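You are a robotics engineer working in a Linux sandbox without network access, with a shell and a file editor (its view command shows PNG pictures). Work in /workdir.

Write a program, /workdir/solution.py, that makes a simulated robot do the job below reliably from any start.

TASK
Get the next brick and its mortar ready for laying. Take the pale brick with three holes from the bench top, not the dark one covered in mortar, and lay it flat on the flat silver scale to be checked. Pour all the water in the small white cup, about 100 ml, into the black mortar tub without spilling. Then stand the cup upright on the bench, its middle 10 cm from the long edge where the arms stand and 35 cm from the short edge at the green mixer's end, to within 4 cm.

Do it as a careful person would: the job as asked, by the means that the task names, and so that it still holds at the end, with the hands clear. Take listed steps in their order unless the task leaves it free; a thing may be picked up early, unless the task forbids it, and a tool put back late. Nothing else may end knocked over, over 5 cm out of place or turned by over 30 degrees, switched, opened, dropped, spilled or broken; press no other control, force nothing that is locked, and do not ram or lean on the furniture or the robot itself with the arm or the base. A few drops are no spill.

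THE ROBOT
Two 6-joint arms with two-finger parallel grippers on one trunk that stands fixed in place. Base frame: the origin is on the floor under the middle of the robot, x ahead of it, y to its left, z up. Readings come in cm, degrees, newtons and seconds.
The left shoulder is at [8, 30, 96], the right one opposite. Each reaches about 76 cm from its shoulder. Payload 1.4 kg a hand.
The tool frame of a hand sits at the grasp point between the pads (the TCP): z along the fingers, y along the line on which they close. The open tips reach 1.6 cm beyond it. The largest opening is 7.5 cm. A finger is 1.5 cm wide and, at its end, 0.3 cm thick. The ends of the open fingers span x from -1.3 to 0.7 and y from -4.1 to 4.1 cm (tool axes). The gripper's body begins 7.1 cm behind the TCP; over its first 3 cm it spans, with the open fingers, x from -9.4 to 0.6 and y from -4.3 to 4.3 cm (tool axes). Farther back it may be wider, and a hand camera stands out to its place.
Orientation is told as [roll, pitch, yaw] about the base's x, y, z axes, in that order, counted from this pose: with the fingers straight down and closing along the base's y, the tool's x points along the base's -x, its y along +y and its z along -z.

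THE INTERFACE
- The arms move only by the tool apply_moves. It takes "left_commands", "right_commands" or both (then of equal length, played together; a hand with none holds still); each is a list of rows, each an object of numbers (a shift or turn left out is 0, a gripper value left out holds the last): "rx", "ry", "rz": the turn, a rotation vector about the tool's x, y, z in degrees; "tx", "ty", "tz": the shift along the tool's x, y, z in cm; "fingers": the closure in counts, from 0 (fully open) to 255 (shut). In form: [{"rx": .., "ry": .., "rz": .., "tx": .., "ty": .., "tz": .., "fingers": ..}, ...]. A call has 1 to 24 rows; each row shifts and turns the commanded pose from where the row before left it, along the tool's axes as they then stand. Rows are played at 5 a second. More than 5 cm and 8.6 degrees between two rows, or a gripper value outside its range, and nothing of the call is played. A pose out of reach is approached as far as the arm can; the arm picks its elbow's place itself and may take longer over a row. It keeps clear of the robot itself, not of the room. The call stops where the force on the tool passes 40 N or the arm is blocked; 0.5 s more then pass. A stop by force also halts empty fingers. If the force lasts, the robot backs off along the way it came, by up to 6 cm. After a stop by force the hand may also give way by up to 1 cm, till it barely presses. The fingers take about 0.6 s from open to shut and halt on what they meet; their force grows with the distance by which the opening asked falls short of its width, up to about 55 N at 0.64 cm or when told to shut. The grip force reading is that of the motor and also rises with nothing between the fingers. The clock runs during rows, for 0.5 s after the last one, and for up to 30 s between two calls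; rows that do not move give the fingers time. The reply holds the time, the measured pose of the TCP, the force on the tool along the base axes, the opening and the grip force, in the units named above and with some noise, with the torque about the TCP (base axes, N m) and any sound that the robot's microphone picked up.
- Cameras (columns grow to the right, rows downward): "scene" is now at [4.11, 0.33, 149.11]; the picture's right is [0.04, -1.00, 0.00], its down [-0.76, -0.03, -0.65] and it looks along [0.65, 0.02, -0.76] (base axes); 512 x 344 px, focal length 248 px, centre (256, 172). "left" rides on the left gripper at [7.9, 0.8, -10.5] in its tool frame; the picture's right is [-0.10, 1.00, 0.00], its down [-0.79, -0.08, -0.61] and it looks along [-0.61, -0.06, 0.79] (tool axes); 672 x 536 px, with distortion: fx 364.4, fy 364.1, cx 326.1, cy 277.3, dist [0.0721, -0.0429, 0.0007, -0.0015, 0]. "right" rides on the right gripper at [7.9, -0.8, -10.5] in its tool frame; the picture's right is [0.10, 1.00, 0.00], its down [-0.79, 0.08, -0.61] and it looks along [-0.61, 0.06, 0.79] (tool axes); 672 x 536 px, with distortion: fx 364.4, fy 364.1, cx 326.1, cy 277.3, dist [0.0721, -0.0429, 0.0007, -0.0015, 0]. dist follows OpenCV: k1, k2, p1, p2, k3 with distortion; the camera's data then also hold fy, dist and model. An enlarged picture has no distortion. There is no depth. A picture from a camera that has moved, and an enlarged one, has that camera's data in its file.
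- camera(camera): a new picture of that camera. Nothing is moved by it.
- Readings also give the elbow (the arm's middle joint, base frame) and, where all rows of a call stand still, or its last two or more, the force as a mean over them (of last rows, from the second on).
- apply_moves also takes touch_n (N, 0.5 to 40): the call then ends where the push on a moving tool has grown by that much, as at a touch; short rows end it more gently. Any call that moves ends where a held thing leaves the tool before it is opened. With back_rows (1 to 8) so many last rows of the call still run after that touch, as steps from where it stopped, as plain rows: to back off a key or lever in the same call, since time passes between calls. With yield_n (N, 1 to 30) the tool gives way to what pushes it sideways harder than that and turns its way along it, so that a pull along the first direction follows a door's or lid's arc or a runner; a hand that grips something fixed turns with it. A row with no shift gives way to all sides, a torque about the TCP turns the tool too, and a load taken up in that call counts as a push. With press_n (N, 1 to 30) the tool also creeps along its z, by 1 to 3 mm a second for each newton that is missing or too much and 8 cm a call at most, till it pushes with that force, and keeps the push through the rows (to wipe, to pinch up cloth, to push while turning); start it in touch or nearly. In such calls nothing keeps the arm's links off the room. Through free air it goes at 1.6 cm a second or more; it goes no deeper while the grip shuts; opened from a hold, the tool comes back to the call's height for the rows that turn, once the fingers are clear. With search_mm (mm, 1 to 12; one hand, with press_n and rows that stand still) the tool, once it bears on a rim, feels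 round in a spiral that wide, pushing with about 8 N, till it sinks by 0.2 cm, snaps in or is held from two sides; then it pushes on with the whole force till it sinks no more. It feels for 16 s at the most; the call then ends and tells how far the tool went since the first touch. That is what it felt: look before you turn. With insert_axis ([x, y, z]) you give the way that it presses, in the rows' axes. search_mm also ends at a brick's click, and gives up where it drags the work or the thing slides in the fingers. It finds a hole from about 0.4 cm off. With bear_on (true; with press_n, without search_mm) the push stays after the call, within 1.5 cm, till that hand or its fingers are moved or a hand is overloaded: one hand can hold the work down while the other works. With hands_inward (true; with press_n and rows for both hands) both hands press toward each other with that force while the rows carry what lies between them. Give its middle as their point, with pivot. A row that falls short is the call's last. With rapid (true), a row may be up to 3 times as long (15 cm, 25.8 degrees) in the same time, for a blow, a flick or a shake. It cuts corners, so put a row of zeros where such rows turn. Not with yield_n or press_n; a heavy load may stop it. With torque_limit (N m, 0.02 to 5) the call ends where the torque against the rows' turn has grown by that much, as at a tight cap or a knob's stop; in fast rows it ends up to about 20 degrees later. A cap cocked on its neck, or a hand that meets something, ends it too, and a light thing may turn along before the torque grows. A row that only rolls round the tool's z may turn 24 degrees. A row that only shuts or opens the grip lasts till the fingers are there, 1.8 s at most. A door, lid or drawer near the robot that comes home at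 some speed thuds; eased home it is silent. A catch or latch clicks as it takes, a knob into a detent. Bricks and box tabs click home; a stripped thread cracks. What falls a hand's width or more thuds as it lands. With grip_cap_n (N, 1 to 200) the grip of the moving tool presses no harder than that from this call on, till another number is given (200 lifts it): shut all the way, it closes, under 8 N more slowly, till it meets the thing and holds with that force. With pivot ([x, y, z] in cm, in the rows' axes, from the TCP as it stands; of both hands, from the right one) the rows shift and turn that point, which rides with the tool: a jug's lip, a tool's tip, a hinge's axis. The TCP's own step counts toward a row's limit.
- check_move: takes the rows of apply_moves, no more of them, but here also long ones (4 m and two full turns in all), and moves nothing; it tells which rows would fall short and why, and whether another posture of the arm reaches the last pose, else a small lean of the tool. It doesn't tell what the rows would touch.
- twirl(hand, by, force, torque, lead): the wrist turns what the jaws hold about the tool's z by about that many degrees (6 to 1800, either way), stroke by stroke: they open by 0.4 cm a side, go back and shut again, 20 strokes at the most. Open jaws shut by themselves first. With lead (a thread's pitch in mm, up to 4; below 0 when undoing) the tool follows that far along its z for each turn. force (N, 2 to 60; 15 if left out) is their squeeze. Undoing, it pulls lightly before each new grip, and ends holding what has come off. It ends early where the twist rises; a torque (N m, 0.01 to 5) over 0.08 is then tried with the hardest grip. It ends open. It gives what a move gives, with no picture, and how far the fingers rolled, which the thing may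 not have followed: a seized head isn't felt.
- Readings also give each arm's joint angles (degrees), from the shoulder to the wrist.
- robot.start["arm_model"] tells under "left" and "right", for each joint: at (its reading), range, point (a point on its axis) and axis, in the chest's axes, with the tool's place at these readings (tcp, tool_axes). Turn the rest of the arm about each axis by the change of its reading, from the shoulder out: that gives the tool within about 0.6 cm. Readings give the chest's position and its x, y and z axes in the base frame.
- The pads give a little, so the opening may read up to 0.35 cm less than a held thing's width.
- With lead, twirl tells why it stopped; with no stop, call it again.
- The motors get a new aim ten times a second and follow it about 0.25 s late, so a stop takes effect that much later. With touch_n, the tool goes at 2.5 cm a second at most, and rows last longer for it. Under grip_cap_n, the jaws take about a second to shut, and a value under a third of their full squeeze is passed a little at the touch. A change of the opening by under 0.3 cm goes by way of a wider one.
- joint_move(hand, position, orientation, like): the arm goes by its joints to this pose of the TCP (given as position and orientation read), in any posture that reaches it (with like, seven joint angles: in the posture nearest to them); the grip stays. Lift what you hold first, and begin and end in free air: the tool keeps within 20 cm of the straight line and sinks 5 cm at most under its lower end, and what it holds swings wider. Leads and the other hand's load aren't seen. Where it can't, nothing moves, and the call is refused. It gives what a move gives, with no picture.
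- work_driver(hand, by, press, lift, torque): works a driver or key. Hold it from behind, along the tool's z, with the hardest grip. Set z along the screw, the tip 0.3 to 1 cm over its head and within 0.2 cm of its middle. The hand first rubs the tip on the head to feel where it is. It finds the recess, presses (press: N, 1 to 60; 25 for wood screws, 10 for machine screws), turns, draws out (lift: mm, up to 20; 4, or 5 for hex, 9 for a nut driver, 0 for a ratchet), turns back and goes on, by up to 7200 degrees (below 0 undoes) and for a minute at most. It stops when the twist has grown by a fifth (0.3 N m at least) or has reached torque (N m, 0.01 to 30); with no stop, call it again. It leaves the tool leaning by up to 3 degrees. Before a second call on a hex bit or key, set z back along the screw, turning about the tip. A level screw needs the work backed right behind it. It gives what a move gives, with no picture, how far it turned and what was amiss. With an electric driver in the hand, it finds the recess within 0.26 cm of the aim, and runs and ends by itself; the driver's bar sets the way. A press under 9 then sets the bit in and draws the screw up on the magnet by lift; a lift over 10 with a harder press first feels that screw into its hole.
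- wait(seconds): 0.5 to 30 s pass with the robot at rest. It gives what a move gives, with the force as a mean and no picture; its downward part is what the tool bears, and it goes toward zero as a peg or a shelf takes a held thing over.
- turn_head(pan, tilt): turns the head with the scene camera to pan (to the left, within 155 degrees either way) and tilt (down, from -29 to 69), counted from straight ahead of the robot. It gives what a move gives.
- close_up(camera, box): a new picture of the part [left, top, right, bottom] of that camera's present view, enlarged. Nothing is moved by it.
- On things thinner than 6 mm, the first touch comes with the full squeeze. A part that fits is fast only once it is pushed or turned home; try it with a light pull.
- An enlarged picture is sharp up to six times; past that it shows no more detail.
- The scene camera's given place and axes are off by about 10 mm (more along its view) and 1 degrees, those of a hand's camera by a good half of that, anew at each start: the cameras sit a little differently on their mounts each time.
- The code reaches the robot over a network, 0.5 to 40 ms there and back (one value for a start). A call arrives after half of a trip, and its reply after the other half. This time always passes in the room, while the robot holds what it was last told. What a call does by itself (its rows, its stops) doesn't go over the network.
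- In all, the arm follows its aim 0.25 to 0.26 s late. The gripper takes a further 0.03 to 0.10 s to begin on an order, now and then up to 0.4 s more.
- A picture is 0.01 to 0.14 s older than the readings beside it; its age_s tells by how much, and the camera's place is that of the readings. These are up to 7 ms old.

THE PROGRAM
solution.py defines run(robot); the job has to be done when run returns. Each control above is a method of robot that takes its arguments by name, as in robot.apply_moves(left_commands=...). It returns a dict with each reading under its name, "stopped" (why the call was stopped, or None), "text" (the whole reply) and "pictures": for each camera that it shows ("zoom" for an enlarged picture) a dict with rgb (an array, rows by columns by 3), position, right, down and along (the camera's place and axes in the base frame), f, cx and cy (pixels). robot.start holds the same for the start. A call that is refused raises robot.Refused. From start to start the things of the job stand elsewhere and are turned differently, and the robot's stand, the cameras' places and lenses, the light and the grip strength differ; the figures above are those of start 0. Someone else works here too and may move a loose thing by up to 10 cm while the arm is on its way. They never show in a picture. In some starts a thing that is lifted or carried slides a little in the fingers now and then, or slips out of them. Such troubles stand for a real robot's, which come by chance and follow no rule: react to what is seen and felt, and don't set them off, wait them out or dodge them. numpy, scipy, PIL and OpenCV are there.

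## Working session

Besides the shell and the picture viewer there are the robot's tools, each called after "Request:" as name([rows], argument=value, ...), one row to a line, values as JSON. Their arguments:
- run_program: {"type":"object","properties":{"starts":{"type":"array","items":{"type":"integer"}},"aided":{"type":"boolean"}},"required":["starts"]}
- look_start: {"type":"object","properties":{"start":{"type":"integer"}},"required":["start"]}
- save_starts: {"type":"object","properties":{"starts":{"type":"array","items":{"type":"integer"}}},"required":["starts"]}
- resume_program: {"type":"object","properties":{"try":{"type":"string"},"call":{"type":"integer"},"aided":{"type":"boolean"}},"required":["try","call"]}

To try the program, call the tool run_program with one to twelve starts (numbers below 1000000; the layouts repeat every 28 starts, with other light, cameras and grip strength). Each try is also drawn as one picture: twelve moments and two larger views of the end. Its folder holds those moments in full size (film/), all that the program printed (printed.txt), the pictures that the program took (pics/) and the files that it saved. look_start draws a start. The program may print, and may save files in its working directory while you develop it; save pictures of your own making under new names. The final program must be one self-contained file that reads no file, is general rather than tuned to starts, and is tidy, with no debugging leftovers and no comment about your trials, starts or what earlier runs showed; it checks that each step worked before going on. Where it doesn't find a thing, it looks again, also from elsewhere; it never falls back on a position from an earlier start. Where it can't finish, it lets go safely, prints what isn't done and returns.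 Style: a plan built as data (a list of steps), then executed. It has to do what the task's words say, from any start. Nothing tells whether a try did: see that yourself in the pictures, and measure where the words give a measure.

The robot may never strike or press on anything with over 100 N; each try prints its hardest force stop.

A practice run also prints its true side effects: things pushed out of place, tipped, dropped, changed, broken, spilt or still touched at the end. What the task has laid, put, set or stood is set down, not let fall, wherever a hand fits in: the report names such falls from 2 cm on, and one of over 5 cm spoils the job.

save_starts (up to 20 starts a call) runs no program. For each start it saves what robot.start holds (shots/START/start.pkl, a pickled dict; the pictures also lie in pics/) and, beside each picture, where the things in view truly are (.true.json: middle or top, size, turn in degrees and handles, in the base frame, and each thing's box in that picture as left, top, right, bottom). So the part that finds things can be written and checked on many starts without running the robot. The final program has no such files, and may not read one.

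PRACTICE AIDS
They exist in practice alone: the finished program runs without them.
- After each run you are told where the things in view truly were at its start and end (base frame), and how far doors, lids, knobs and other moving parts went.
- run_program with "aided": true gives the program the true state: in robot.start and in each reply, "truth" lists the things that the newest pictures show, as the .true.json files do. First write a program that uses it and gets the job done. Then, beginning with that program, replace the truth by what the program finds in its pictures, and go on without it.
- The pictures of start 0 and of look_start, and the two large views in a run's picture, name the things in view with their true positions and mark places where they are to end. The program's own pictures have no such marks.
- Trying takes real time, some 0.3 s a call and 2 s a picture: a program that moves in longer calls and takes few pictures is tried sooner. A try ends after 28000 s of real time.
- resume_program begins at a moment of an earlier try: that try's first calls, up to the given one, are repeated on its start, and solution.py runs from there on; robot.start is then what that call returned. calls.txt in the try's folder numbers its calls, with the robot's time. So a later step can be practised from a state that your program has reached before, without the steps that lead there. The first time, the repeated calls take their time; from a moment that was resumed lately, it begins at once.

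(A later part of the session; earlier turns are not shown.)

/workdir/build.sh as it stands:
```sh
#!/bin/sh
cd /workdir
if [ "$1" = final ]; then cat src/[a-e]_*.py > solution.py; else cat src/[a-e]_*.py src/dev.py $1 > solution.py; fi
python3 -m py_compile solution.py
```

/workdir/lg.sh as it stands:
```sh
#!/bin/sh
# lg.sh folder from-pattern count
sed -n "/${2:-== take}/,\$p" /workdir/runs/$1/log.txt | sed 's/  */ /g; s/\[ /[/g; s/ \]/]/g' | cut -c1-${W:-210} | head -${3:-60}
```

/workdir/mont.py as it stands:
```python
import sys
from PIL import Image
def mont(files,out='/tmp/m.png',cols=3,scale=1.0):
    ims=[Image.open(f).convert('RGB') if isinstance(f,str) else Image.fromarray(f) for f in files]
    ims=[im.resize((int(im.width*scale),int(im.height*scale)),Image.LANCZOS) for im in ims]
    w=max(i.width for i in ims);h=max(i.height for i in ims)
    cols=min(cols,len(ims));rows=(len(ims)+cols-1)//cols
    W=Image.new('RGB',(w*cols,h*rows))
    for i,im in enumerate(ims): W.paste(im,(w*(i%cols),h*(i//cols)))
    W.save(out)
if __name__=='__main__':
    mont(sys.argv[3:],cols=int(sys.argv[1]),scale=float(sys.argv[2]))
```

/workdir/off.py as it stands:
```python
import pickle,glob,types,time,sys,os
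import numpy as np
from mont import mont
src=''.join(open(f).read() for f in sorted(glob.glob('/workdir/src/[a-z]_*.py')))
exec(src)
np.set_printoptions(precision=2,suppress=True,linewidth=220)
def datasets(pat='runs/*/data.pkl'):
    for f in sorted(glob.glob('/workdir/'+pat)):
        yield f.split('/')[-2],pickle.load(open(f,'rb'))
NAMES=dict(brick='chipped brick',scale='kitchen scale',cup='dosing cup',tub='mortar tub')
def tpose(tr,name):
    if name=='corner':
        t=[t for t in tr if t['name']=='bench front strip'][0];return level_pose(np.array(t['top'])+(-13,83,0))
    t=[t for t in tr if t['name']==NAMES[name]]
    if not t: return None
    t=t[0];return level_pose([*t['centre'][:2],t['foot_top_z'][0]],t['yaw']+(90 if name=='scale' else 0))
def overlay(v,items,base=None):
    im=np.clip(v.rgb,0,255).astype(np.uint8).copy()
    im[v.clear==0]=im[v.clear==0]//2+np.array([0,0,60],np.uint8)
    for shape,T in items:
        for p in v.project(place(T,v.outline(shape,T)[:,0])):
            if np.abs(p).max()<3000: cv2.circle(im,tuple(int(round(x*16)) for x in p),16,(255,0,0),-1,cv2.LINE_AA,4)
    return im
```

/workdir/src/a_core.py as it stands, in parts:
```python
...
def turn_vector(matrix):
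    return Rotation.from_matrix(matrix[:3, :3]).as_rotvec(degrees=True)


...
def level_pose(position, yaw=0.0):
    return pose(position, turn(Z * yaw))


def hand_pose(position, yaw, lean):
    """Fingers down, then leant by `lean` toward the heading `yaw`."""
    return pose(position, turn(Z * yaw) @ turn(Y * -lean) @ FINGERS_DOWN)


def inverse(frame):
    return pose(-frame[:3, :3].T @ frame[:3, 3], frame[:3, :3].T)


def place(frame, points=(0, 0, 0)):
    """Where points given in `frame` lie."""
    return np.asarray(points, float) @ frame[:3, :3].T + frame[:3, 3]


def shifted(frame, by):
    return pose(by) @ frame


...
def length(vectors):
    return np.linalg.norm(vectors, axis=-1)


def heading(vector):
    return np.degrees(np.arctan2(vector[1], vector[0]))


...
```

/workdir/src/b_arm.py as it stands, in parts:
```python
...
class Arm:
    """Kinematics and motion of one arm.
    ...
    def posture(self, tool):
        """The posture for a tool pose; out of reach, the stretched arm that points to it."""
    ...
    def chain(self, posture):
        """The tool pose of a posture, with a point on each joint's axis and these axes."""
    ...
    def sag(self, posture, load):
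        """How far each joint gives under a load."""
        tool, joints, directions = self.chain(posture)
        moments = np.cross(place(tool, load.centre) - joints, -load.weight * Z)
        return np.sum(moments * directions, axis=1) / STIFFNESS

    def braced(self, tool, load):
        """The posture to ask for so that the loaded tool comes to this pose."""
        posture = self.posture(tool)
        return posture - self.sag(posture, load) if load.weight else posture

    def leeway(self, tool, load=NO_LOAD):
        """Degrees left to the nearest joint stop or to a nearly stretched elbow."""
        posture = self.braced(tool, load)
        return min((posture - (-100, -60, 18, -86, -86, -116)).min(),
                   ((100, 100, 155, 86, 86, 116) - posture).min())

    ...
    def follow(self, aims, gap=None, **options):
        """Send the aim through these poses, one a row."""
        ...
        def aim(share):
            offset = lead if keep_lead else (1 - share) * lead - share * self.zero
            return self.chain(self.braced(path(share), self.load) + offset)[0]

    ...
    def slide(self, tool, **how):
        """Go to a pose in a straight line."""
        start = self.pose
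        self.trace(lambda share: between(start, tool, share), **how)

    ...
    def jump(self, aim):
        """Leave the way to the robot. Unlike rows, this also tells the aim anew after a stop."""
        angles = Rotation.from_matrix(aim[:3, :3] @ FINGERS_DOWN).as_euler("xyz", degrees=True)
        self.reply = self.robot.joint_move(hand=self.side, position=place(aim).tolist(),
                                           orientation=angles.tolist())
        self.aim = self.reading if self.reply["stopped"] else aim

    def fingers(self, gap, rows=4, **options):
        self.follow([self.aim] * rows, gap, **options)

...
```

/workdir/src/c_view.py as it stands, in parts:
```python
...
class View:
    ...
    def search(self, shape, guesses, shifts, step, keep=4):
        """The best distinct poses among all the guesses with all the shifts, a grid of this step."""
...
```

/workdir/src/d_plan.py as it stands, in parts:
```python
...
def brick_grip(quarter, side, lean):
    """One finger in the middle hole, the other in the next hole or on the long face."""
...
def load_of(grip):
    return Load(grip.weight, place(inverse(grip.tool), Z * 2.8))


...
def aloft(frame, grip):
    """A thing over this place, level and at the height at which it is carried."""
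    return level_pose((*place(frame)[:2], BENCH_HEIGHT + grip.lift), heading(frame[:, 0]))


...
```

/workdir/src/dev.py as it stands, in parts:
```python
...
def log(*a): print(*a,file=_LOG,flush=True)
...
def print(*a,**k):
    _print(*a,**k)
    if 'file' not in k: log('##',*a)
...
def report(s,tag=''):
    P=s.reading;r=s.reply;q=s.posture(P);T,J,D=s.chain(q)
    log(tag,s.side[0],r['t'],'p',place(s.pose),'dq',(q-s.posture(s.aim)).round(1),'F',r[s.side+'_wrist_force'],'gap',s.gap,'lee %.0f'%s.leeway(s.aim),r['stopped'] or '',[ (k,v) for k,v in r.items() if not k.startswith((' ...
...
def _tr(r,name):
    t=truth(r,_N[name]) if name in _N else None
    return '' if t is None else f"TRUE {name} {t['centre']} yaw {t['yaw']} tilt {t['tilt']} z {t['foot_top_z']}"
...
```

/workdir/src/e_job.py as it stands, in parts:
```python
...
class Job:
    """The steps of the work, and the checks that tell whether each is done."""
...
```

```bash
cd /workdir && W=230 ./lg.sh 013_start63 "== take" 110 | grep -v "^ find" 
```

```text
== take brick right w2.1 [2.65 0.14 5.1] lean 32.0 roll 0.0 [56.28 -50.31 88.] yaw 82.2 up [0. 0.]
 mv r 38.7 p [54.73 -47.62 100.71] dq [-0.2 -1.3 1.9 -1.2 -0.3 -0.2] F [-7.0, 3.0, -4.0] gap 7.48 lee 11 
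 zero [0.76 2. -3.17 3.67 -1.48 0.83] [-0.32 0.33 -0.48]
 mv r 43.2 p [55.75 -47.61 95.79] dq [0. 0.9 -0.8 1. -0.2 0.5] F [-0.8, 1.3, -0.7] gap 4.28 lee 25 
 track [2.93 1.02 7.71] lean 30.7 roll -0.4
 mv r 45.2 p [55.86 -47.83 96.02] dq [0.1 0.9 -0.3 0.7 -0.3 0.2] F [2.1, -0.8, -1.1] gap 4.28 lee 26 
 track [2.77 0.82 7.86] lean 31.6 roll 0.1
 mv r 47.3 p [56.37 -47.99 95.47] dq [0.2 0.4 -1. 1.1 -0.5 -0.] F [3.0, -1.1, 1.1] gap 4.28 lee 29 
 mv r 49.0 p [56.57 -48.09 94.07] dq [0. -0.7 -0. -0.1 -0.1 -0.] F [-6.1, 3.5, -1.7] gap 4.28 lee 31 
 mv r 50.6 p [56.56 -48.04 93.12] dq [-0.1 -0.7 -0.1 0. 0.1 -0.1] F [-1.1, 1.3, 0.9] gap 4.28 lee 31 
 track [2.68 0.29 5.08] lean 32.2 roll 0.3
 mv r 53.4 p [56.61 -47.97 93.12] dq [0.1 -0.7 0.1 -0.2 0. -0.1] F [-5.0, 2.3, 0.6] gap 2.19 lee 31 
 TRUE brick [56.5, -50.3, 90.8] yaw 82.0 tilt 0 z [88.0, 93.7] est [56.43 -50.58 88.] yaw 82.1 up [-0.6 -0.4]
 held brick [2.67 0.27 5.09] lean 32.3 roll 0.2 t 53.4 at [56.54 -50.64 88.03] [64]
 mv r 59.1 p [54.84 -47.29 93.72] dq [0. 0. 0. 0. 0. -0.] F [1.2, 0.3, -6.1] gap 2.21 lee 16 [('stops so far', 1)]
!! the right arm stopped: stopped in row 17 (right hand): the arm was blocked; the commanded pose is now the measured one
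 TRUE brick [54.6, -49.6, 91.2] yaw 82.0 tilt 5 z [88.0, 94.5] est [54.09 -49.79 88.58] yaw 82.5 up [7.5 -2.1]
## lay the pale brick flat on the scale: the right arm stopped: stopped in row 17 (right hand): the arm was blocked; the commanded pose is now the measured one
== put [56.51 -50.71 88.04] yaw 82.1 up [0. 0.]
 mv r 60.8 p [55.21 -47.38 94.06] dq [0.2 2. 3.1 1.2 -0.6 -0.7] F [-5.1, 2.9, -16.1] gap 2.18 lee 19 [('stops so far', 1)]
 SLID brick [2.67 0.22 5.14] lean 28.4 roll 0.4 t 60.8 at [54.8 -49.93 88.86] [59]
 mv r 63.4 p [56.11 -47.63 97.47] dq [-0.2 0.2 7.2 0.1 1.3 -1.4] F [15.7, -5.3, -9.4] gap 2.18 lee -1 [('stops so far', 1)]
 held brick [2.68 0.23 5.18] lean 28.4 roll -0.2 t 63.4 at [55.95 -50.06 92.16] [56]
 mv r 65.1 p [56.78 -48.08 94.09] dq [-0.4 3.1 3.4 2.5 1.9 -1.5] F [5.9, -1.7, -13.3] gap 2.18 lee 10 [('stops so far', 1)]
 held brick [2.68 0.23 5.17] lean 28.3 roll -0.1 t 65.1 at [56.53 -50.67 88.87] [55]
 mv r 66.8 p [56.65 -48.08 93.96] dq [-0.5 3.6 4.6 1.5 1.9 -1.4] F [13.1, -5.6, -12.5] gap 2.18 lee 13 [('stops so far', 1)]
 held brick [2.68 0.23 5.17] lean 28.2 roll -0.1 t 66.8 at [56.47 -50.75 88.78] [56]
 mv r 68.5 p [56.44 -47.94 94.42] dq [-0.4 3.4 5.9 1. 1.9 -1.3] F [9.0, -4.6, -16.1] gap 2.18 lee 12 [('stops so far', 1)]
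 held brick [2.68 0.22 5.17] lean 28.2 roll -0.2 t 68.5 at [56.25 -50.61 89.25] [55]
 mv r 70.0 p [56.43 -47.91 94.42] dq [-0.4 3.4 4.7 2.1 1.9 -1.3] F [10.4, -4.0, -13.5] gap 2.18 lee 14 [('stops so far', 1)]
 mv r 71.3 p [56.45 -47.9 93.96] dq [-0.4 3.5 4.4 2.2 1.9 -1.3] F [8.1, -3.8, -14.9] gap 2.18 lee 15 [('stops so far', 1)]
 mv r 72.6 p [56.56 -47.98 93.86] dq [-0.4 3.4 4. 2.3 1.8 -1.4] F [11.9, -5.4, -11.8] gap 2.18 lee 17 [('stops so far', 1)]
== release True [56.42 -50.67 88.69] yaw 82.1 up [-0. 0.1]
 mv r 75.0 p [56.52 -48.01 93.5] dq [-0.1 0.1 0.6 -0.4 0.2 -0.] F [7.1, -3.2, -3.6] gap 2.18 lee 20 [('stops so far', 1)]
 mv r 76.3 p [56.45 -48.08 93.43] dq [-0.1 -0. 0.2 -0. -0. 0.] F [-4.9, 2.6, -8.1] gap 2.18 lee 21 [('stops so far', 1)]
 mv r 77.8 p [56.7 -48. 94.12] dq [-0.1 0.1 -1.4 0.8 0.4 -0.3] F [0.9, 0.9, -3.6] gap 4.28 lee 21 [('stops so far', 1)]
 mv r 80.1 p [57.02 -48.29 103.55] dq [0. -5.4 3.2 -6.2 0.2 -0.6] F [-10.4, 4.9, -5.4] gap 4.29 lee -2 [('stops so far', 1)]
 mv r 82.0 p [46.37 -44.64 105.3] dq [-0.5 -3. 2.9 -6.7 0.7 0.] F [7.1, -2.1, 3.6] gap 4.29 lee 37 [('stops so far', 1)]
 mv r 84.6 p [22.94 -60.64 103.66] dq [-1.8 -3.1 5.9 -8.6 5.4 -1.7] F [2.1, -3.1, 1.4] gap 7.47 lee 19 [('stops so far', 1)]
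 jump r 85.4 p [21.72 -59.81 104.21] dq [-0.3 -0.6 0.6 -0.5 0.3 -0.2] F [-2.8, 2.9, -2.5] gap 7.47 lee 15 [('stops so far', 1)]
== release False [19.37 -61.31 99.09] yaw 28.5 up [1.2 0.3]
== take brick right w2.1 [2.65 0.14 5.1] lean 32.0 roll 0.0 [56.21 -50.54 88.] yaw 82.0 up [0. 0.]
 mv r 90.4 p [54.79 -47.87 100.79] dq [-0.1 -0.5 0.2 -0.2 -0.4 -0.3] F [-9.1, 2.8, -3.2] gap 7.47 lee 15 [('stops so far', 1)]
 zero [0.82 0.95 -1.03 2.05 -1.71 0.51] [-0.32 0.35 -0.59]
 mv r 93.5 p [55.75 -47.97 97.04] dq [-0.1 -0.6 -0.6 0.5 -0.3 -0.4] F [-0.4, -0.5, 1.7] gap 4.26 lee 23 [('stops so far', 1)]
 track [2.52 0.79 9.08] lean 32.5 roll -0.2
 mv r 95.9 p [55.93 -47.85 93.96] dq [-0.1 -0.5 0. 0.3 -0.4 -0.3] F [-0.7, 0.0, 0.5] gap 4.26 lee 28 [('stops so far', 1)]
 mv r 97.2 p [56.34 -47.92 93.61] dq [-0.1 -0.5 -0.5 1. -0.3 -0.] F [-3.2, -0.3, 0.0] gap 4.26 lee 29 [('stops so far', 1)]
 mv r 98.5 p [56.55 -47.98 93.16] dq [-0.2 -0.6 -0.8 1.1 -0.2 0.1] F [1.2, -1.2, 3.5] gap 4.26 lee 31 [('stops so far', 1)]
 track [2.67 0.15 5.22] lean 32.1 roll -0.2
 mv r 101.2 p [56.53 -48.02 93.13] dq [-0.2 -0.6 -0.9 1.2 -0.3 0.1] F [-2.0, 0.6, 1.8] gap 2.23 lee 31 [('stops so far', 1)]
 TRUE brick [56.4, -50.5, 90.8] yaw 82.0 tilt 0 z [88.0, 93.7] est [56.33 -50.68 88.04] yaw 82.0 up [-0.5 0.1]
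 held brick [2.66 0.14 5.19] lean 32.0 roll -0.2 t 101.2 at [56.34 -50.67 87.93] [65]
 mv r 105.3 p [56.77 -47.96 98.31] dq [0.1 5.6 4.2 8.2 1.3 -1.1] F [11.1, -5.4, -11.1] gap 2.23 lee 12 [('stops so far', 1)]
 TRUE brick [56.6, -50.5, 95.4] yaw 82.0 tilt 0 z [92.5, 98.3] est [56.63 -50.65 93.12] yaw 82.4 up [-0.8 0.3]
 held brick [2.66 0.14 5.19] lean 31.8 roll -0.3 t 105.3 at [56.66 -50.64 93.12] [62]
 mv r 109.1 p [56.84 -42.1 96.61] dq [-0.1 7. 4. 7.3 1.8 -0.9] F [12.6, -4.0, -12.2] gap 2.23 lee 22 [('stops so far', 1)]
 TRUE brick [56.6, -44.8, 93.7] yaw 84.0 tilt 2 z [90.6, 96.7] est [56.61 -44.74 91.41] yaw 84.2 up [1. -0.3]
 held brick [2.67 0.14 5.2] lean 31.9 roll -0.3 t 109.1 at [56.6 -44.75 91.41] [65]
 mv r 110.9 p [56.78 -41.91 97.7] dq [-0.1 7.4 3.8 7.6 1.9 -1.1] F [5.2, -1.7, -15.8] gap 2.23 lee 23 [('stops so far', 1)]
 TRUE brick [56.6, -44.6, 94.7] yaw 84.0 tilt 1 z [91.8, 97.7] est [56.64 -44.56 92.49] yaw 84.0 up [-0. -0.2]
 held brick [2.67 0.14 5.2] lean 31.9 roll -0.2 t 110.9 at [56.64 -44.56 92.49] [64]
 mv r 113.0 p [56.28 -35.77 98.17] dq [-0.1 7.3 2.8 8.5 2.4 -0.9] F [11.7, -1.8, -12.8] gap 2.23 lee 29 [('stops so far', 1)]
 TRUE brick [56.3, -38.5, 95.2] yaw 86.0 tilt 2 z [92.2, 98.3] est [56.2 -38.44 92.97] yaw 85.9 up [0.3 0.]
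 held brick [2.67 0.15 5.2] lean 31.9 roll -0.3 t 113.0 at [56.21 -38.44 92.96] [63]
 mv r 115.2 p [56.04 -29.63 97.91] dq [-0.1 7. 3.3 8.2 2.8 -1.] F [13.8, -0.5, -12.2] gap 2.23 lee 33 [('stops so far', 1)]
 TRUE brick [56.1, -32.5, 95.0] yaw 87.0 tilt 1 z [92.0, 98.0] est [56.05 -32.29 92.7] yaw 87.1 up [-0. -0.1]
 held brick [2.67 0.15 5.21] lean 31.9 roll -0.2 t 115.2 at [56.05 -32.3 92.7] [64]
 mv r 117.3 p [55.62 -23.61 98.3] dq [-0.1 5.7 4.4 7.3 3.3 -1.] F [-1.0, -1.2, -16.7] gap 2.23 lee 31 [('stops so far', 1)]
 TRUE brick [55.9, -26.6, 95.5] yaw 89.0 tilt 1 z [92.5, 98.5] est [55.74 -26.28 93.09] yaw 88.6 up [-0.5 -0.1]
 held brick [2.67 0.14 5.2] lean 31.9 roll -0.2 t 117.3 at [55.75 -26.28 93.1] [62]
 mv r 119.7 p [55.53 -17.53 98.84] dq [-0.1 4.6 4.5 6.7 3.7 -1.1] F [2.3, 0.0, -13.7] gap 2.23 lee 25 [('stops so far', 1)]
 TRUE brick [56.0, -20.6, 96.1] yaw 90.0 tilt 1 z [93.1, 99.0] est [55.76 -20.17 93.63] yaw 90.0 up [-1. -0.4]
 held brick [2.67 0.15 5.2] lean 31.9 roll -0.2 t 119.7 at [55.76 -20.17 93.63] [63]
 mv r 121.4 p [55.59 -17.52 98.21] dq [-0.1 4.4 4.2 6.7 3.6 -1.1] F [-2.7, -0.9, -15.0] gap 2.23 lee 25 [('stops so far', 1)]
 TRUE brick [56.0, -20.6, 95.5] yaw 90.0 tilt 1 z [92.4, 98.6] est [55.75 -20.2 93.02] yaw 90.0 up [-0.1 0.1]
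 held brick [2.67 0.15 5.2] lean 31.9 roll -0.2 t 121.4 at [55.75 -20.2 93.02] [62]
== put [55.81 -20.16 89.7] yaw 90.0 up [0. 0.]
 mv r 123.8 p [55.71 -17.5 98.1] dq [-0.1 4.2 4.1 6.6 3.4 -1.] F [0.6, 0.5, -13.3] gap 2.23 lee 25 [('stops so far', 1)]
 TRUE brick [56.2, -20.5, 95.4] yaw 90.0 tilt 1 z [92.3, 98.5] est [55.89 -20.17 92.9] yaw 90.0 up [-0.3 0.]
 held brick [2.67 0.15 5.2] lean 31.8 roll -0.3 t 123.8 at [55.9 -20.17 92.9] [61]
 mv r 125.3 p [55.66 -17.47 95.98] dq [0. 5.1 3.7 6.8 3.2 -1.1] F [4.0, 0.4, -13.6] gap 2.23 lee 29 [('stops so far', 1)]
 TRUE brick [56.0, -20.6, 93.2] yaw 90.0 tilt 2 z [90.0, 96.5] est [55.73 -20.17 90.8] yaw 89.9 up [0.8 0.3]
 held brick [2.67 0.15 5.19] lean 31.8 roll -0.3 t 125.3 at [55.73 -20.17 90.8] [61]
 mv r 126.8 p [55.87 -17.42 95.7] dq [-0. 5.3 3.1 6.8 3.3 -1.1] F [2.0, 0.3, -13.6] gap 2.23 lee 30 [('stops so far', 1)]
 TRUE brick [56.3, -20.5, 93.0] yaw 90.0 tilt 2 z [89.8, 96.1] est [55.98 -20.1 90.52] yaw 89.9 up [0.4 0.2]
 mv r 128.2 p [56.14 -17.38 95.65] dq [-0.1 5.4 2.2 7.1 3.4 -1.1] F [7.4, 2.3, -10.0] gap 2.23 lee 31 [('stops so far', 1)]
 TRUE brick [56.5, -20.4, 92.9] yaw 90.0 tilt 1 z [89.8, 96.0] est [56.31 -20.05 90.46] yaw 89.9 up [-0.2 -0.1]
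== release True [56.31 -20.05 90.46] yaw 89.9 up [-0.2 -0.1]
 mv r 130.7 p [55.96 -17.23 95.1] dq [0. 0.1 0.8 -0.4 0.4 -1.1] F [0.7, -0.9, -1.7] gap 2.23 lee 26 [('stops so far', 1)]
 TRUE brick [56.4, -20.3, 92.7] yaw 89.0 tilt 1 z [89.8, 95.6] est [56.03 -19.82 89.87] yaw 89.2 up [0.4 -0.8]
 mv r 132.1 p [55.97 -17.26 95.05] dq [-0.1 0.1 0. -0. 0.2 -0.1] F [0.3, 0.7, -0.8] gap 2.23 lee 26 [('stops so far', 1)]
 TRUE brick [56.4, -20.3, 92.7] yaw 89.0 tilt 1 z [89.8, 95.6] est [56.03 -19.84 89.81] yaw 89.1 up [0.5 -1.]
 mv r 133.6 p [55.91 -17.18 95.02] dq [-0.1 0.1 -0.1 0.2 0.4 -0.1] F [-0.6, -1.2, 0.1] gap 4.26 lee 26 [('stops so far', 1)]
 mv r 135.7 p [54.82 -17.36 100.23] dq [-0.2 0.3 1. -0.7 0.3 0.1] F [-0.3, -0.5, -2.9] gap 4.26 lee 13 [('stops so far', 1)]
 mv r 137.4 p [46.67 -19.41 101.65] dq [0.1 0.7 -0.4 0.4 -0.2 -0.2] F [3.6, 1.9, 1.8] gap 4.26 lee 35 [('stops so far', 1)]
 mv r 141.0 p [22.1 -60.24 103.79] dq [0.1 0.8 -0.4 -0.2 -0. 0.1] F [1.6, -2.3, 1.1] gap 7.48 lee 17 [('stops so far', 1)]
```

```bash
cd /workdir && ls runs/013_start63; grep -n -B3 -A3 "block" runs/013_start63/calls.txt | cut -c1-400; cat t5.py | head -30
```

```text
calls.txt
film
film.png
log.txt
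pics
printed.txt
solution.py
from off import *
rb=types.SimpleNamespace(start=pickle.load(open('shots/0/start.pkl','rb')));arms=[Arm(rb,s) for s in('left','right')]
import json
def world(s):
    tr=json.load(open(f'shots/{s}/pics/000_scene.true.json'))['things'];return {k:tpose(tr,k) for k in [*NAMES,'corner']}
if __name__=='__main__':
  for s in range(14):
    th=world(s);t0=time.time();p=plan_brick(th,arms,brick_places(th));out=f'{s}: '
    if p: a,g,sp=p;r=inverse(th['scale'])@sp;out+=f'{a.side[0]} w{g.width:.1f} lean {180-tilt_of(g.tool):.0f} at {place(r)[:2].round()} {heading(r[:,0]):.0f}';th['brick']=sp
    out+=' %.1fs'%(time.time()-t0)
    for a in arms:
        pp=plan_pour(th,a,CUP_GRIP)
        out+=f" | {a.side[0]} cup {int(cup_side(th,a,CUP_GRIP,place(th['cup'])) is not None)} goal {int(plan_stand(th,a,CUP_GRIP) is not None)} pour "+('-' if pp is None else f'yaw {pp.yaw:.0f} d {pp.toward-pp.yaw:.0f} s{length(pp.aside):.0f}')
    h=plan_handover(th,arms[1],CUP_GRIP,arms[0])
    print(out,None if h is None else place(h)[:2],'%.1fs'%(time.time()-t0))
```

```bash
cd /workdir && sed -n 28,50p runs/013_start63/calls.txt | cut -c1-300; cat off.py | head -30; python3 - <<'E'
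import sys;sys.path.insert(0,'/workdir')
from t5 import *
a=arms[1]
g=brick_grip(3,1,32)
for g in [brick_grip(q,s,32) for q in (1,3) for s in (1,-1)]:
    B=level_pose((56.54,-50.64,88),82.1)
    if length(place(B@g.tool)-(56.6,-48,93.1))<1 and a.leeway(B@g.tool)>0:
        for z in (0,2,4.7):
            T=shifted(B,Z*z)@g.tool;q=a.posture(T);aim=a.chain(a.braced(T,load_of(g)))[0]
            print(z,q.round(1),a.sag(q,load_of(g)).round(1),place(aim)-place(T),a.leeway(aim))
E
```

```text
28 38.7 s camera
29 43.2 s apply_moves
30 43.2 s camera
31 45.2 s apply_moves
32 45.2 s camera
33 47.3 s apply_moves
34 49.0 s apply_moves
35 50.6 s apply_moves
36 50.6 s camera
37 53.4 s apply_moves
38 53.4 s camera
39 58.1 s apply_moves
40 59.1 s wait
41 60.8 s apply_moves
42 60.8 s camera
43 63.4 s apply_moves
44 63.4 s camera
45 65.1 s apply_moves
46 65.1 s camera
47 66.8 s apply_moves
48 66.8 s camera
49 68.5 s apply_moves
50 68.5 s camera
import pickle,glob,types,time,sys,os
import numpy as np
from mont import mont
src=''.join(open(f).read() for f in sorted(glob.glob('/workdir/src/[a-z]_*.py')))
exec(src)
np.set_printoptions(precision=2,suppress=True,linewidth=220)
def datasets(pat='runs/*/data.pkl'):
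    for f in sorted(glob.glob('/workdir/'+pat)):
        yield f.split('/')[-2],pickle.load(open(f,'rb'))
NAMES=dict(brick='chipped brick',scale='kitchen scale',cup='dosing cup',tub='mortar tub')
def tpose(tr,name):
    if name=='corner':
        t=[t for t in tr if t['name']=='bench front strip'][0];return level_pose(np.array(t['top'])+(-13,83,0))
    t=[t for t in tr if t['name']==NAMES[name]]
    if not t: return None
    t=t[0];return level_pose([*t['centre'][:2],t['foot_top_z'][0]],t['yaw']+(90 if name=='scale' else 0))
def overlay(v,items,base=None):
    im=np.clip(v.rgb,0,255).astype(np.uint8).copy()
    im[v.clear==0]=im[v.clear==0]//2+np.array([0,0,60],np.uint8)
    for shape,T in items:
        for p in v.project(place(T,v.outline(shape,T)[:,0])):
            if np.abs(p).max()<3000: cv2.circle(im,tuple(int(round(x*16)) for x in p),16,(255,0,0),-1,cv2.LINE_AA,4)
    return im
0 [-20.7  42.5  46.7  59.5   6.8  10.9] [ 0.   6.1  4.   8.8  1.1 -1.3] [ 3.89 -1.93 10.28] 24.637647189608003
2 [-20.7  42.8  41.5  64.3   6.8  10.9] [ 0.   6.1  4.   8.8  1.1 -1.3] [ 3.55 -1.8  10.23] 19.49133090466009
4.7 [-20.7  44.4  32.5  71.7   6.8  10.9] [ 0.   6.1  3.9  8.8  1.1 -1.3] [ 3.07 -1.62 10.11] 10.589840867058452
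```

```bash
cd /workdir && cp -r src src_v2 && cat > exp.py <<'E'

def run(robot):
    job=Job(robot);a=job.arms[1]
    for point,lean,rows,step in (((52,-52,93),0,1,0.5),((52,-52,93),0,24,0.7),((58,-52,93),20,1,0.5)):
        yaw=heading(np.array(point)-a.root)
        a.jump(hand_pose(np.array(point)+Z*4,yaw,lean));a.fingers(0)
        a.slide(hand_pose(np.array(point)-Z*3.3,yaw,lean))
        log('=== press',point,lean,rows)
        def go(n,s):
            d=a.aim[:3,:3].T@(-Z*s)
            a.reply=robot.apply_moves(right_commands=[dict(tx=float(d[0]),ty=float(d[1]),tz=float(d[2]))]*n)
            before=a.aim;a.aim=shifted(a.aim,-Z*s*n)
            report(a,'  lag %.1f rot %.1f'%(length(place(a.aim)-place(a.reading)),length(turn_vector(inverse(a.aim)@a.reading))))
            return a.reply['stopped']
        if rows==1: go(18,.5)
        for _ in range(20):
            if go(rows,step): break
        a.jump(hand_pose(np.array(point)+Z*4,yaw,lean))
E
./build.sh exp.py
```

```text
(no output)
```

Request:
run_program(starts=[56], aided=true)

```text
start 56: the program crashed; ended at 0 s after 1 calls; force stops 0; side effects: none; picture: runs/014_start56/film.png
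truly, at the start (base frame, cm): chipped brick middle [58.9, -31.5, 90.8], turned 114.0 degrees; kitchen scale middle [56.0, -7.4, 88.9], turned -90.0 degrees; dosing cup middle [43.6, 12.2, 92.3], turned -92.0 degrees; mortar tub middle [60.0, 12.6, 92.8], turned -90.0 degrees; bench front strip top [50.5, -28.0, 88.0], turned -90.0 degrees; kitchen scale tare button middle [47.3, -13.9, 89.9], slid to -0.0 (shut 0.0, open 0.2); top tool chest drawer middle [55.2, 11.5, 64.6], slid to 0.0 (shut 0.0, open 37.5); measuring jug middle [73.0, 20.6, 95.2], turned 90.0 degrees
truly, at the end (base frame, cm): chipped brick middle [58.9, -31.5, 90.8], turned 114.0 degrees; kitchen scale middle [56.0, -7.4, 88.9], turned -90.0 degrees; dosing cup middle [43.6, 12.2, 92.3], turned -92.0 degrees; mortar tub middle [60.0, 12.6, 92.8], turned -90.0 degrees; bench front strip top [50.5, -28.0, 88.0], turned -90.0 degrees; kitchen scale tare button middle [47.3, -13.9, 89.9], slid to -0.0 (shut 0.0, open 0.2); top tool chest drawer middle [55.2, 11.5, 64.6], slid to 0.0 (shut 0.0, open 37.5); measuring jug middle [73.0, 20.6, 95.2], turned 90.0 degrees
truly, parts that move: kitchen scale tare button slides from 0 (shut) to 2 (open) mm: -0 at the start, -0 to -0 on the way, -0 at the end; top tool chest drawer slides from 0 (shut) to 375 (open) mm: 0 at the start, 0 to 0 on the way, 0 at the end
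Traceback (most recent call last):
  File "solution.py", line 1355, in run
    a.jump(hand_pose(np.array(point)+Z*4,yaw,lean));a.fingers(0)
    ~~~~~~^^^^^^^^^^^^^^^^^^^^^^^^^^^^^^^^^^^^^^^^^
  File "solution.py", line 1323, in new
    try: r=old(self,*a,**k)
           ~~~^^^^^^^^^^^^^
  File "solution.py", line 255, in jump
    self.reply = self.robot.joint_move(hand=self.side, position=place(aim).tolist(),
                 ~~~~~~~~~~~~~~~~~~~~~^^^^^^^^^^^^^^^^^^^^^^^^^^^^^^^^^^^^^^^^^^^^^^
Refused: it found no way there; nothing moved
```

```bash
cd /workdir && sed -i 's/in (((52,-52,93),0,1,0.5),((52,-52,93),0,24,0.7),((58,-52,93),20,1,0.5))/in (((50,-52,93),16,1,0.5),((50,-52,93),16,24,0.7))/; s/+Z\*4,yaw/+Z*1,yaw/g' exp.py && ./build.sh exp.py
```

```text
(no output)
```

Request:
run_program(starts=[56], aided=true)

```text
start 56: the program ran to its end; ended at 22 s after 14 calls; force stops 0; side effects: none; picture: runs/015_start56/film.png
truly, at the start (base frame, cm): chipped brick middle [58.9, -31.5, 90.8], turned 114.0 degrees; kitchen scale middle [56.0, -7.4, 88.9], turned -90.0 degrees; dosing cup middle [43.6, 12.2, 92.3], turned -92.0 degrees; mortar tub middle [60.0, 12.6, 92.8], turned -90.0 degrees; bench front strip top [50.5, -28.0, 88.0], turned -90.0 degrees; kitchen scale tare button middle [47.3, -13.9, 89.9], slid to -0.0 (shut 0.0, open 0.2); top tool chest drawer middle [55.2, 11.5, 64.6], slid to 0.0 (shut 0.0, open 37.5); measuring jug middle [73.0, 20.6, 95.2], turned 90.0 degrees
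truly, at the end (base frame, cm): chipped brick middle [58.9, -31.5, 90.8], turned 114.0 degrees; kitchen scale middle [56.0, -7.4, 88.9], turned -90.0 degrees; dosing cup middle [43.6, 12.2, 92.3], turned -92.0 degrees; mortar tub middle [60.0, 12.6, 92.8], turned -90.0 degrees; bench front strip top [50.5, -28.0, 88.0], turned -90.0 degrees; belt start button middle [70.4, -60.6, 94.3], slid to -0.0 (shut 0.0, open 0.4); gauging trowel middle [48.0, -80.5, 90.8], turned -90.0 degrees; belt stop button middle [70.4, -67.2, 94.3], slid to -0.0 (shut 0.0, open 0.4); belt direction switch middle [76.7, -60.6, 94.4], turned to -35.0 degrees (shut -35.0, open 35.0); belt speed switch middle [76.7, -67.2, 94.4], turned to -35.0 degrees (shut -35.0, open 35.0); emergency stop middle [84.6, -60.6, 96.1], slid to 0.0 (shut 0.0, open 0.7); feed power switch middle [84.6, -67.2, 94.4], turned to 90.0 degrees (shut 0.0, open 90.0); kitchen scale tare button middle [47.3, -13.9, 89.9], slid to -0.0 (shut 0.0, open 0.2); top tool chest drawer middle [55.2, 11.5, 64.6], slid to 0.0 (shut 0.0, open 37.5); wire brush middle [66.5, -86.0, 90.0], turned -90.0 degrees; sponge middle [84.0, -78.5, 89.6]
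truly, parts that move: kitchen scale tare button slides from 0 (shut) to 2 (open) mm: -0 at the start, -0 to -0 on the way, -0 at the end; top tool chest drawer slides from 0 (shut) to 375 (open) mm: 0 at the start, 0 to 0 on the way, 0 at the end; belt start button slides from 0 (shut) to 4 (open) mm: -0 at the start, -0 to -0 on the way, -0 at the end; belt stop button slides from 0 (shut) to 4 (open) mm: -0 at the start, -0 to -0 on the way, -0 at the end; belt direction switch turns from -35 (shut) to 35 (open) degrees: -35 at the start, -35 to -35 on the way, -35 at the end; belt speed switch turns from -35 (shut) to 35 (open) degrees: -35 at the start, -35 to -35 on the way, -35 at the end; emergency stop slides from 0 (shut) to 7 (open) mm: 0 at the start, 0 to 0 on the way, 0 at the end; feed power switch turns from 0 (shut) to 90 (open) degrees: 90 at the start, 90 to 90 on the way, 90 at the end
```

```bash
cd /workdir && W=200 ./lg.sh 015_start56 "===" 40
```

```text
=== press (50, -52, 93) 16 1
 lag 8.6 rot 4.3 r 9.0 p [50. -52.12 89.33] dq [-0.1 -8.9 -3.6 8.2 -0. 0.2] F [-6.2, 2.8, 29.5] gap 0.02 lee 29 
 lag 8.9 rot 4.2 r 9.8 p [49.95 -52.1 89.08] dq [-0.1 -9.3 -3.5 8.6 -0. 0.2] F [-7.0, 2.8, 29.9] gap 0.02 lee 30 
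 lag 9.2 rot 4.1 r 10.5 p [49.92 -52.09 88.9] dq [-0.1 -9.6 -3.7 9.2 -0.1 0.1] F [-9.6, 4.7, 29.9] gap 0.02 lee 31 
 lag 9.6 rot 4.0 r 11.2 p [49.9 -52.07 88.8] dq [-0.1 -10. -4. 9.9 -0.2 0.1] F [-8.4, 3.1, 32.2] gap 0.02 lee 32 
 lag 11.2 rot 2.7 r 12.4 p [49.09 -51.69 89.9] dq [-0.2 -11.6 -5. 13.9 0.1 0.2] F [0.9, 0.4, 6.1] gap 0.02 lee 32 stopped in row 1 (right hand): the arm was blocked (hand on something outside); the co
 jump r 13.4 p [50.01 -52.11 94.42] dq [-0.1 -0.7 0.3 -0.4 0. 0.1] F [-8.7, 3.1, -2.6] gap 0.02 lee 0 [('stops so far', 1)]
 jump r 14.1 p [49.99 -52.05 94.4] dq [-0.1 -0.3 -0.3 0.2 0. 0.1] F [-5.8, 3.5, -2.9] gap 0.02 lee 0 [('stops so far', 1)]
 mv r 15.4 p [49.99 -52.05 94.4] dq [-0.1 -0.3 -0.3 0.2 0. 0.1] F [-5.5, 3.8, -1.9] gap 0.02 lee 0 [('stops so far', 1)]
 mv r 17.0 p [49.76 -52.01 89.91] dq [-0.1 0. -0.6 1. 0. 0.1] F [-2.2, 0.2, 1.7] gap 0.02 lee 11 [('stops so far', 1)]
=== press (50, -52, 93) 16 24
 lag 17.0 rot 1.1 r 21.1 p [48.64 -51.4 89.86] dq [-0.1 -17.4 -8.2 24.5 0. 0.2] F [1.4, -0.3, 6.1] gap 0.02 lee 41 stopped in row 19 (right hand): the arm was blocked (hand on something outside); the 
 jump r 22.1 p [50.02 -52.02 94.36] dq [-0. -1.1 1.2 -0.9 0. 0.1] F [-10.3, 4.2, -3.4] gap 0.02 lee 0 [('stops so far', 2)]
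```

```bash
cd /workdir && for d in runs/01[23]_*; do python3 - $d <<'E'
import sys,re,numpy as np
L=[l for l in open(sys.argv[1]+'/log.txt') if ' dq ' in l and ' r ' in l]
D=np.array([np.array(re.search(r'dq \[(.*?)\]',l)[1].split(),float) for l in L])
P=np.array([np.array(re.search(r' p \[(.*?)\]',l)[1].split(),float) for l in L])
r=np.hypot(P[:,0]-8,P[:,1]+30)
i=np.argmax(D[:,1])
t=[l for l in open(sys.argv[1]+'/log.txt') if '== take brick' in l][-1]
print(sys.argv[1][5:],D.max(0),'r %.1f'%r[i],re.search(r'w\S+',t)[0],re.search(r'lean \S+',t)[0])
E
done; grep -h "blocked" runs/0{07,08,09,10,11}*/log.txt | cut -c1-260 | head -20
```

```text
012_start0 [0.3 7.6 5.6 9.1 2.3 0.5] r 53.2 w2.1 lean 32.0
012_start10 [0.5 7.1 4.9 8.5 0.8 1.7] r 49.1 w2.9 lean 28.0
012_start2 [0.5 7.2 5.1 7.3 3.3 0.6] r 47.8 w2.1 lean 28.0
013_start56 [0.6 7.  5.9 8.9 1.5 0.5] r 49.7 w2.1 lean 32.0
013_start57 [0.6 6.1 4.4 7.  4.1 0.3] r 41.8 w2.1 lean 28.0
013_start59 [0.4 6.2 5.2 7.3 0.5 0.9] r 48.7 w2.1 lean 28.0
013_start60 [ 0.4  6.8  5.3 10.8  0.7  0.7] r 46.8 w2.1 lean 36.0
013_start61 [0.4 4.4 5.2 6.9 0.4 1.5] r 31.0 w2.1 lean 24.0
013_start62 [ 0.7  7.9  5.6 10.   1.5  1.8] r 51.3 w2.9 lean 36.0
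013_start63 [0.2 7.4 7.2 8.5 5.4 0.5] r 50.2 w2.1 lean 32.0
013_start64 [0.4 7.1 5.5 8.1 3.4 0.6] r 48.5 w2.1 lean 32.0
013_start65 [0.3 6.9 5.3 9.2 1.  1.5] r 47.5 w2.1 lean 32.0
013_start67 [0.6 6.5 4.8 9.  0.6 2.1] r 50.4 w2.9 lean 32.0
013_start68 [0.4 6.2 5.9 8.5 0.5 1.6] r 51.0 w2.1 lean 32.0
013_start69 [0.4 6.1 4.8 6.9 3.5 0.4] r 44.5 w2.9 lean 28.0
!! the right arm stopped: stopped in row 17 (right hand): the arm was blocked; the commanded pose is now the measured one
## lay the pale brick flat on the scale: the right arm stopped: stopped in row 17 (right hand): the arm was blocked; the commanded pose is now the measured one
!! the right arm stopped: stopped in row 8 (right hand): the arm was blocked; the commanded pose is now the measured one
!! the right arm stopped: stopped in row 8 (right hand): the arm was blocked; the commanded pose is now the measured one
## lay the pale brick flat on the scale: the right arm stopped: stopped in row 8 (right hand): the arm was blocked; the commanded pose is now the measured one
!! the right arm stopped: stopped in row 7 (right hand): the arm was blocked; the commanded pose is now the measured one
!! the right arm stopped: stopped in row 10 (right hand): the arm was blocked; the commanded pose is now the measured one
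## lay the pale brick flat on the scale: the right arm stopped: stopped in row 10 (right hand): the arm was blocked; the commanded pose is now the measured one
!! the right arm stopped: stopped in row 11 (right hand): the arm was blocked; the commanded pose is now the measured one
!! the right arm stopped: stopped in row 6 (right hand): the arm was blocked; the commanded pose is now the measured one
!! the right arm stopped: stopped in row 11 (right hand): the arm was blocked; the commanded pose is now the measured one
!! the right arm stopped: stopped in row 15 (right hand): the arm was blocked; the commanded pose is now the measured one
!! the right arm stopped: stopped in row 24 (right hand): the arm was blocked; the commanded pose is now the measured one
!! the right arm stopped: stopped in row 15 (right hand): the arm was blocked; the commanded pose is now the measured one
!! the right arm stopped: stopped in row 21 (right hand): the arm was blocked; the commanded pose is now the measured one
!! the right arm stopped: stopped in row 15 (right hand): the arm was blocked; the commanded pose is now the measured one
!! the right arm stopped: stopped in row 17 (right hand): the arm was blocked; the commanded pose is now the measured one
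!! the right arm stopped: stopped in row 15 (right hand): the arm was blocked; the commanded pose is now the measured one
!! the right arm stopped: stopped in row 17 (right hand): the arm was blocked; the commanded pose is now the measured one
!! the right arm stopped: stopped in row 15 (right hand): the arm was blocked; the commanded pose is now the measured one
```

```bash
cd /workdir && cat > solution.py <<'E'
def run(robot):
    print(robot.start['text'][:900]); print([t for t in robot.start.get('truth',[]) if 'brick' in t['name'] or 'cup' in t['name'] or 'tub' in t['name']]); print(list(robot.start))
E
```

```text
(no output)
```

Request:
resume_program(try="013_start63", call=39, aided=true)

```text
start 63: the program ran to its end; ended at 58 s after 0 calls; force stops 0; side effects: feed brick is still touched; picture: runs/016_start63/film.png
truly, at the start (base frame, cm): chipped brick middle [56.5, -50.3, 90.8], turned 82.0 degrees; kitchen scale middle [56.0, -20.1, 88.9], turned -90.0 degrees; dosing cup middle [41.2, 1.3, 92.3], turned 94.0 degrees; mortar tub middle [56.2, 1.2, 92.8], turned -99.0 degrees; bench front strip top [50.5, -28.0, 88.0], turned -90.0 degrees; gauging trowel middle [48.0, -80.5, 90.8], turned -90.0 degrees; top tool chest drawer middle [55.2, 11.5, 64.6], slid to 0.0 (shut 0.0, open 37.5)
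truly, at the end (base frame, cm): chipped brick middle [54.6, -49.5, 91.2], turned 82.0 degrees; kitchen scale middle [56.0, -20.1, 88.9], turned -90.0 degrees; dosing cup middle [41.2, 1.3, 92.3], turned 94.0 degrees; mortar tub middle [56.2, 1.2, 92.8], turned -99.0 degrees; bench front strip top [50.5, -28.0, 88.0], turned -90.0 degrees; belt start button middle [70.4, -60.6, 94.3], slid to -0.0 (shut 0.0, open 0.4); belt stop button middle [70.4, -67.2, 94.3], slid to -0.0 (shut 0.0, open 0.4); belt direction switch middle [76.7, -60.6, 94.4], turned to -35.0 degrees (shut -35.0, open 35.0); gauging trowel middle [48.0, -80.5, 90.8], turned -90.0 degrees; belt speed switch middle [76.7, -67.2, 94.4], turned to -35.0 degrees (shut -35.0, open 35.0); emergency stop middle [84.6, -60.6, 96.1], slid to 0.0 (shut 0.0, open 0.7); feed power switch middle [84.6, -67.2, 94.4], turned to 90.0 degrees (shut 0.0, open 90.0); sponge middle [84.0, -78.5, 89.6]; wire brush middle [66.5, -86.0, 90.0], turned -90.0 degrees
truly, parts that move: top tool chest drawer slides from 0 (shut) to 375 (open) mm: 0 at the start, 0 to 0 on the way, 0 at the end; mixer switch turns from -60 (shut) to 60 (open) degrees: -60 at the start, -60 to -60 on the way, -60 at the end; belt direction switch turns from -35 (shut) to 35 (open) degrees: -35 at the start, -35 to -35 on the way, -35 at the end; belt speed switch turns from -35 (shut) to 35 (open) degrees: -35 at the start, -35 to -35 on the way, -35 at the end; emergency stop slides from 0 (shut) to 7 (open) mm: 0 at the start, 0 to 0 on the way, 0 at the end; feed power switch turns from 0 (shut) to 90 (open) degrees: 90 at the start, 90 to 90 on the way, 90 at the end; belt start button slides from 0 (shut) to 4 (open) mm: -0 at the start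, -0 to -0 on the way, -0 at the end; belt stop button slides from 0 (shut) to 4 (open) mm: -0 at the start, -0 to -0 on the way, -0 at the end
t: 58.1
left_position: [21.86, 59.95, 104.03]
left_orientation: [0.3, -30.1, 61.6]
left_wrist_force: [0.1, -0.4, -0.7]
left_wrist_torque: [0.05, 0.01, -0.02]
left_finger_gap: 7.51
left_grip_force: 0.2
left_joint angles: [-62.0, -2.5, 0.0, 95.6, 56.8, 90.1, -0.4]
left_elbow: [6.58, 30.87, 122.23]
right_position: [55.18, -47.6, 94.18]
right_orientation: [2.9, -27.3, -9.7]
right_wrist_force: [0.1, 0.5, -6.7]
right_wrist_torque: [-0.47, -0.3, -0.07]
right_finger_gap: 2.18
right_grip_force: 60.2
right_joint angles: [-21.4, 44.2, 0.0, 53.5, 56.1, 81.8, -10.5]
right_elbow: [25.16, -37.55, 115.02]
right joints allow a turn about the tool's z of: [130.0, -110.0]
chest position: [-0.01, 0.02, 95.99]
chest axes: [[1.0, 0.0, -0.0001], [0.0, 1.0, 0.0], [0.0001, 0.0, 1.0]]
head pan, tilt: [-10.0, 50.0]
stops so far: 1
stopped in row 17 (right hand): the arm was blocked; the commanded pose is now the m
[{'name': 'chipped brick', 'centre': [54.6, -49.5, 91.2], 'size': [19.4, 9.2, 5.7], 'yaw': 82.0, 'tilt': 5, 'foot_top_z': [88.0, 94.5]}, {'name': 'dosing cup', 'centre': [41.2, 1.3, 92.3], 'size': [6.6, 6.4, 8.5], 'yaw': 94.0, 'tilt': 0, 'foot_top_z': [88.0, 96.5]}, {'name': 'mortar tub', 'centre': [56.2, 1.2, 92.8], 'size': [16.4, 16.0, 9.5], 'yaw': -99.0, 'tilt': 0, 'foot_top_z': [88.0, 97.5]}]
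['stopped', 'text', 't', 'left_position', 'left_orientation', 'left_wrist_force', 'left_wrist_torque', 'left_finger_gap', 'left_grip_force', 'left_joint angles', 'left_elbow', 'right_position', 'right_orientation', 'right_wrist_force', 'right_wrist_torque', 'right_finger_gap', 'right_grip_force', 'right_joint angles', 'right_elbow', "right joints allow a turn about the tool's z of", 'chest position', 'chest axes', 'head pan, tilt', 'stops so far', 'stopped in row 17 (right hand)', 'truth', 'pictures', 'arm_model']
```

```bash
cd /workdir && cat > exp.py <<'E'

def run(robot):
    job=Job(robot);a=job.arms[1]
    a.aim=a.chain(a.posture(a.reading)-np.array([0.1,-0.7,0.1,-0.2,0,-0.1]))[0]
    a.zero=np.array([0.76,2,-3.17,3.67,-1.48,0.83])
    g=brick_grip(1,1,32);B=level_pose((56.54,-50.64,88),82.1)
    g=min([brick_grip(q,s,32) for q in (1,3) for s in (1,-1)],key=lambda g:np.abs(B@g.tool-a.pose).sum())
    a.load=load_of(g)
    old=Arm.follow
    def one(s,aims,*x,**k):
        for aim in aims:
            old(s,[aim],*x,**k);log('      lag %.1f rot %.1f'%(length(place(a.aim)-place(a.reading)),length(turn_vector(inverse(a.aim)@a.reading))),_tr(a.reply,'brick'),a.posture(a.aim).round())
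    Arm.follow=one
    try:
        a.slide(aloft(B,g)@g.tool,speed=6)
        for _ in range(8):
            a.follow([a.chain(a.posture(a.aim)+np.array([0,0.6,-0.5,-1.5,0,0]))[0]])
    except Setback as e: print(e)
E
./build.sh exp.py
```

```text
(no output)
```

Request:
resume_program(try="013_start63", call=38, aided=true)

```text
start 63: the program crashed; ended at 53 s after 0 calls; force stops 0; side effects: feed brick is still touched; picture: runs/017_start63/film.png
truly, at the start (base frame, cm): chipped brick middle [56.5, -50.3, 90.8], turned 82.0 degrees; kitchen scale middle [56.0, -20.1, 88.9], turned -90.0 degrees; dosing cup middle [41.2, 1.3, 92.3], turned 94.0 degrees; mortar tub middle [56.2, 1.2, 92.8], turned -99.0 degrees; bench front strip top [50.5, -28.0, 88.0], turned -90.0 degrees; gauging trowel middle [48.0, -80.5, 90.8], turned -90.0 degrees; top tool chest drawer middle [55.2, 11.5, 64.6], slid to 0.0 (shut 0.0, open 37.5)
truly, at the end (base frame, cm): chipped brick middle [56.5, -50.3, 90.8], turned 82.0 degrees; kitchen scale middle [56.0, -20.1, 88.9], turned -90.0 degrees; dosing cup middle [41.2, 1.3, 92.3], turned 94.0 degrees; mortar tub middle [56.2, 1.2, 92.8], turned -99.0 degrees; bench front strip top [50.5, -28.0, 88.0], turned -90.0 degrees; belt start button middle [70.4, -60.6, 94.3], slid to -0.0 (shut 0.0, open 0.4); belt direction switch middle [76.7, -60.6, 94.4], turned to -35.0 degrees (shut -35.0, open 35.0); belt stop button middle [70.4, -67.2, 94.3], slid to -0.0 (shut 0.0, open 0.4); belt speed switch middle [76.7, -67.2, 94.4], turned to -35.0 degrees (shut -35.0, open 35.0); gauging trowel middle [48.0, -80.5, 90.8], turned -90.0 degrees; emergency stop middle [84.6, -60.6, 96.1], slid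 to 0.0 (shut 0.0, open 0.7); feed power switch middle [84.6, -67.2, 94.4], turned to 90.0 degrees (shut 0.0, open 90.0); wire brush middle [66.5, -86.0, 90.0], turned -90.0 degrees
truly, parts that move: top tool chest drawer slides from 0 (shut) to 375 (open) mm: 0 at the start, 0 to 0 on the way, 0 at the end; mixer switch turns from -60 (shut) to 60 (open) degrees: -60 at the start, -60 to -60 on the way, -60 at the end; belt direction switch turns from -35 (shut) to 35 (open) degrees: -35 at the start, -35 to -35 on the way, -35 at the end; belt speed switch turns from -35 (shut) to 35 (open) degrees: -35 at the start, -35 to -35 on the way, -35 at the end; emergency stop slides from 0 (shut) to 7 (open) mm: 0 at the start, 0 to 0 on the way, 0 at the end; feed power switch turns from 0 (shut) to 90 (open) degrees: 90 at the start, 90 to 90 on the way, 90 at the end; belt start button slides from 0 (shut) to 4 (open) mm: -0 at the start, -0 to -0 on the way, -0 at the end; belt stop button slides from 0 (shut) to 4 (open) mm: -0 at the start, -0 to -0 on the way, -0 at the end
Traceback (most recent call last):
  File "solution.py", line 1352, in run
    job=Job(robot);a=job.arms[1]
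  File "solution.py", line 1323, in new
    try: r=old(self,*a,**k)
           ~~~^^^^^^^^^^^^^
  File "solution.py", line 1129, in __init__
    self.eyes = Eyes(robot, self.arms)
                ~~~~^^^^^^^^^^^^^^^^^^
  File "solution.py", line 845, in __init__
    self.robot, self.head = robot, Head(robot, arms)
                                   ~~~~^^^^^^^^^^^^^
  File "solution.py", line 555, in __init__
    self.wide = View(robot.start["pictures"]["scene"])
                     ~~~~~~~~~~~~~~~~~~~~~~~^^^^^^^^^
KeyError: 'scene'
```

```bash
cd /workdir && W=150 ./lg.sh 017_start63 "mv" 60 | sed 's/TRUE brick//; s/gap.*lee/lee/' | tail -44
```

```text
(no output)
```

```bash
cd /workdir && sed -i 's/job=Job(robot);a=job.arms\[1\]/a=Arm(robot,"right");m=robot.start["arm_model"]["right"];log(a.wrist,m["at"],m["tool_axes"]);a.wrist=np.array(W0)/' exp.py && python3 -c "
from t5 import *
print('W0=',arms[1].wrist.tolist())" >> exp.py && tail -1 exp.py && ./build.sh exp.py
```

```text
W0= [-4.397979766176766, 0.008539194885346152, -16.626339708705526]
```

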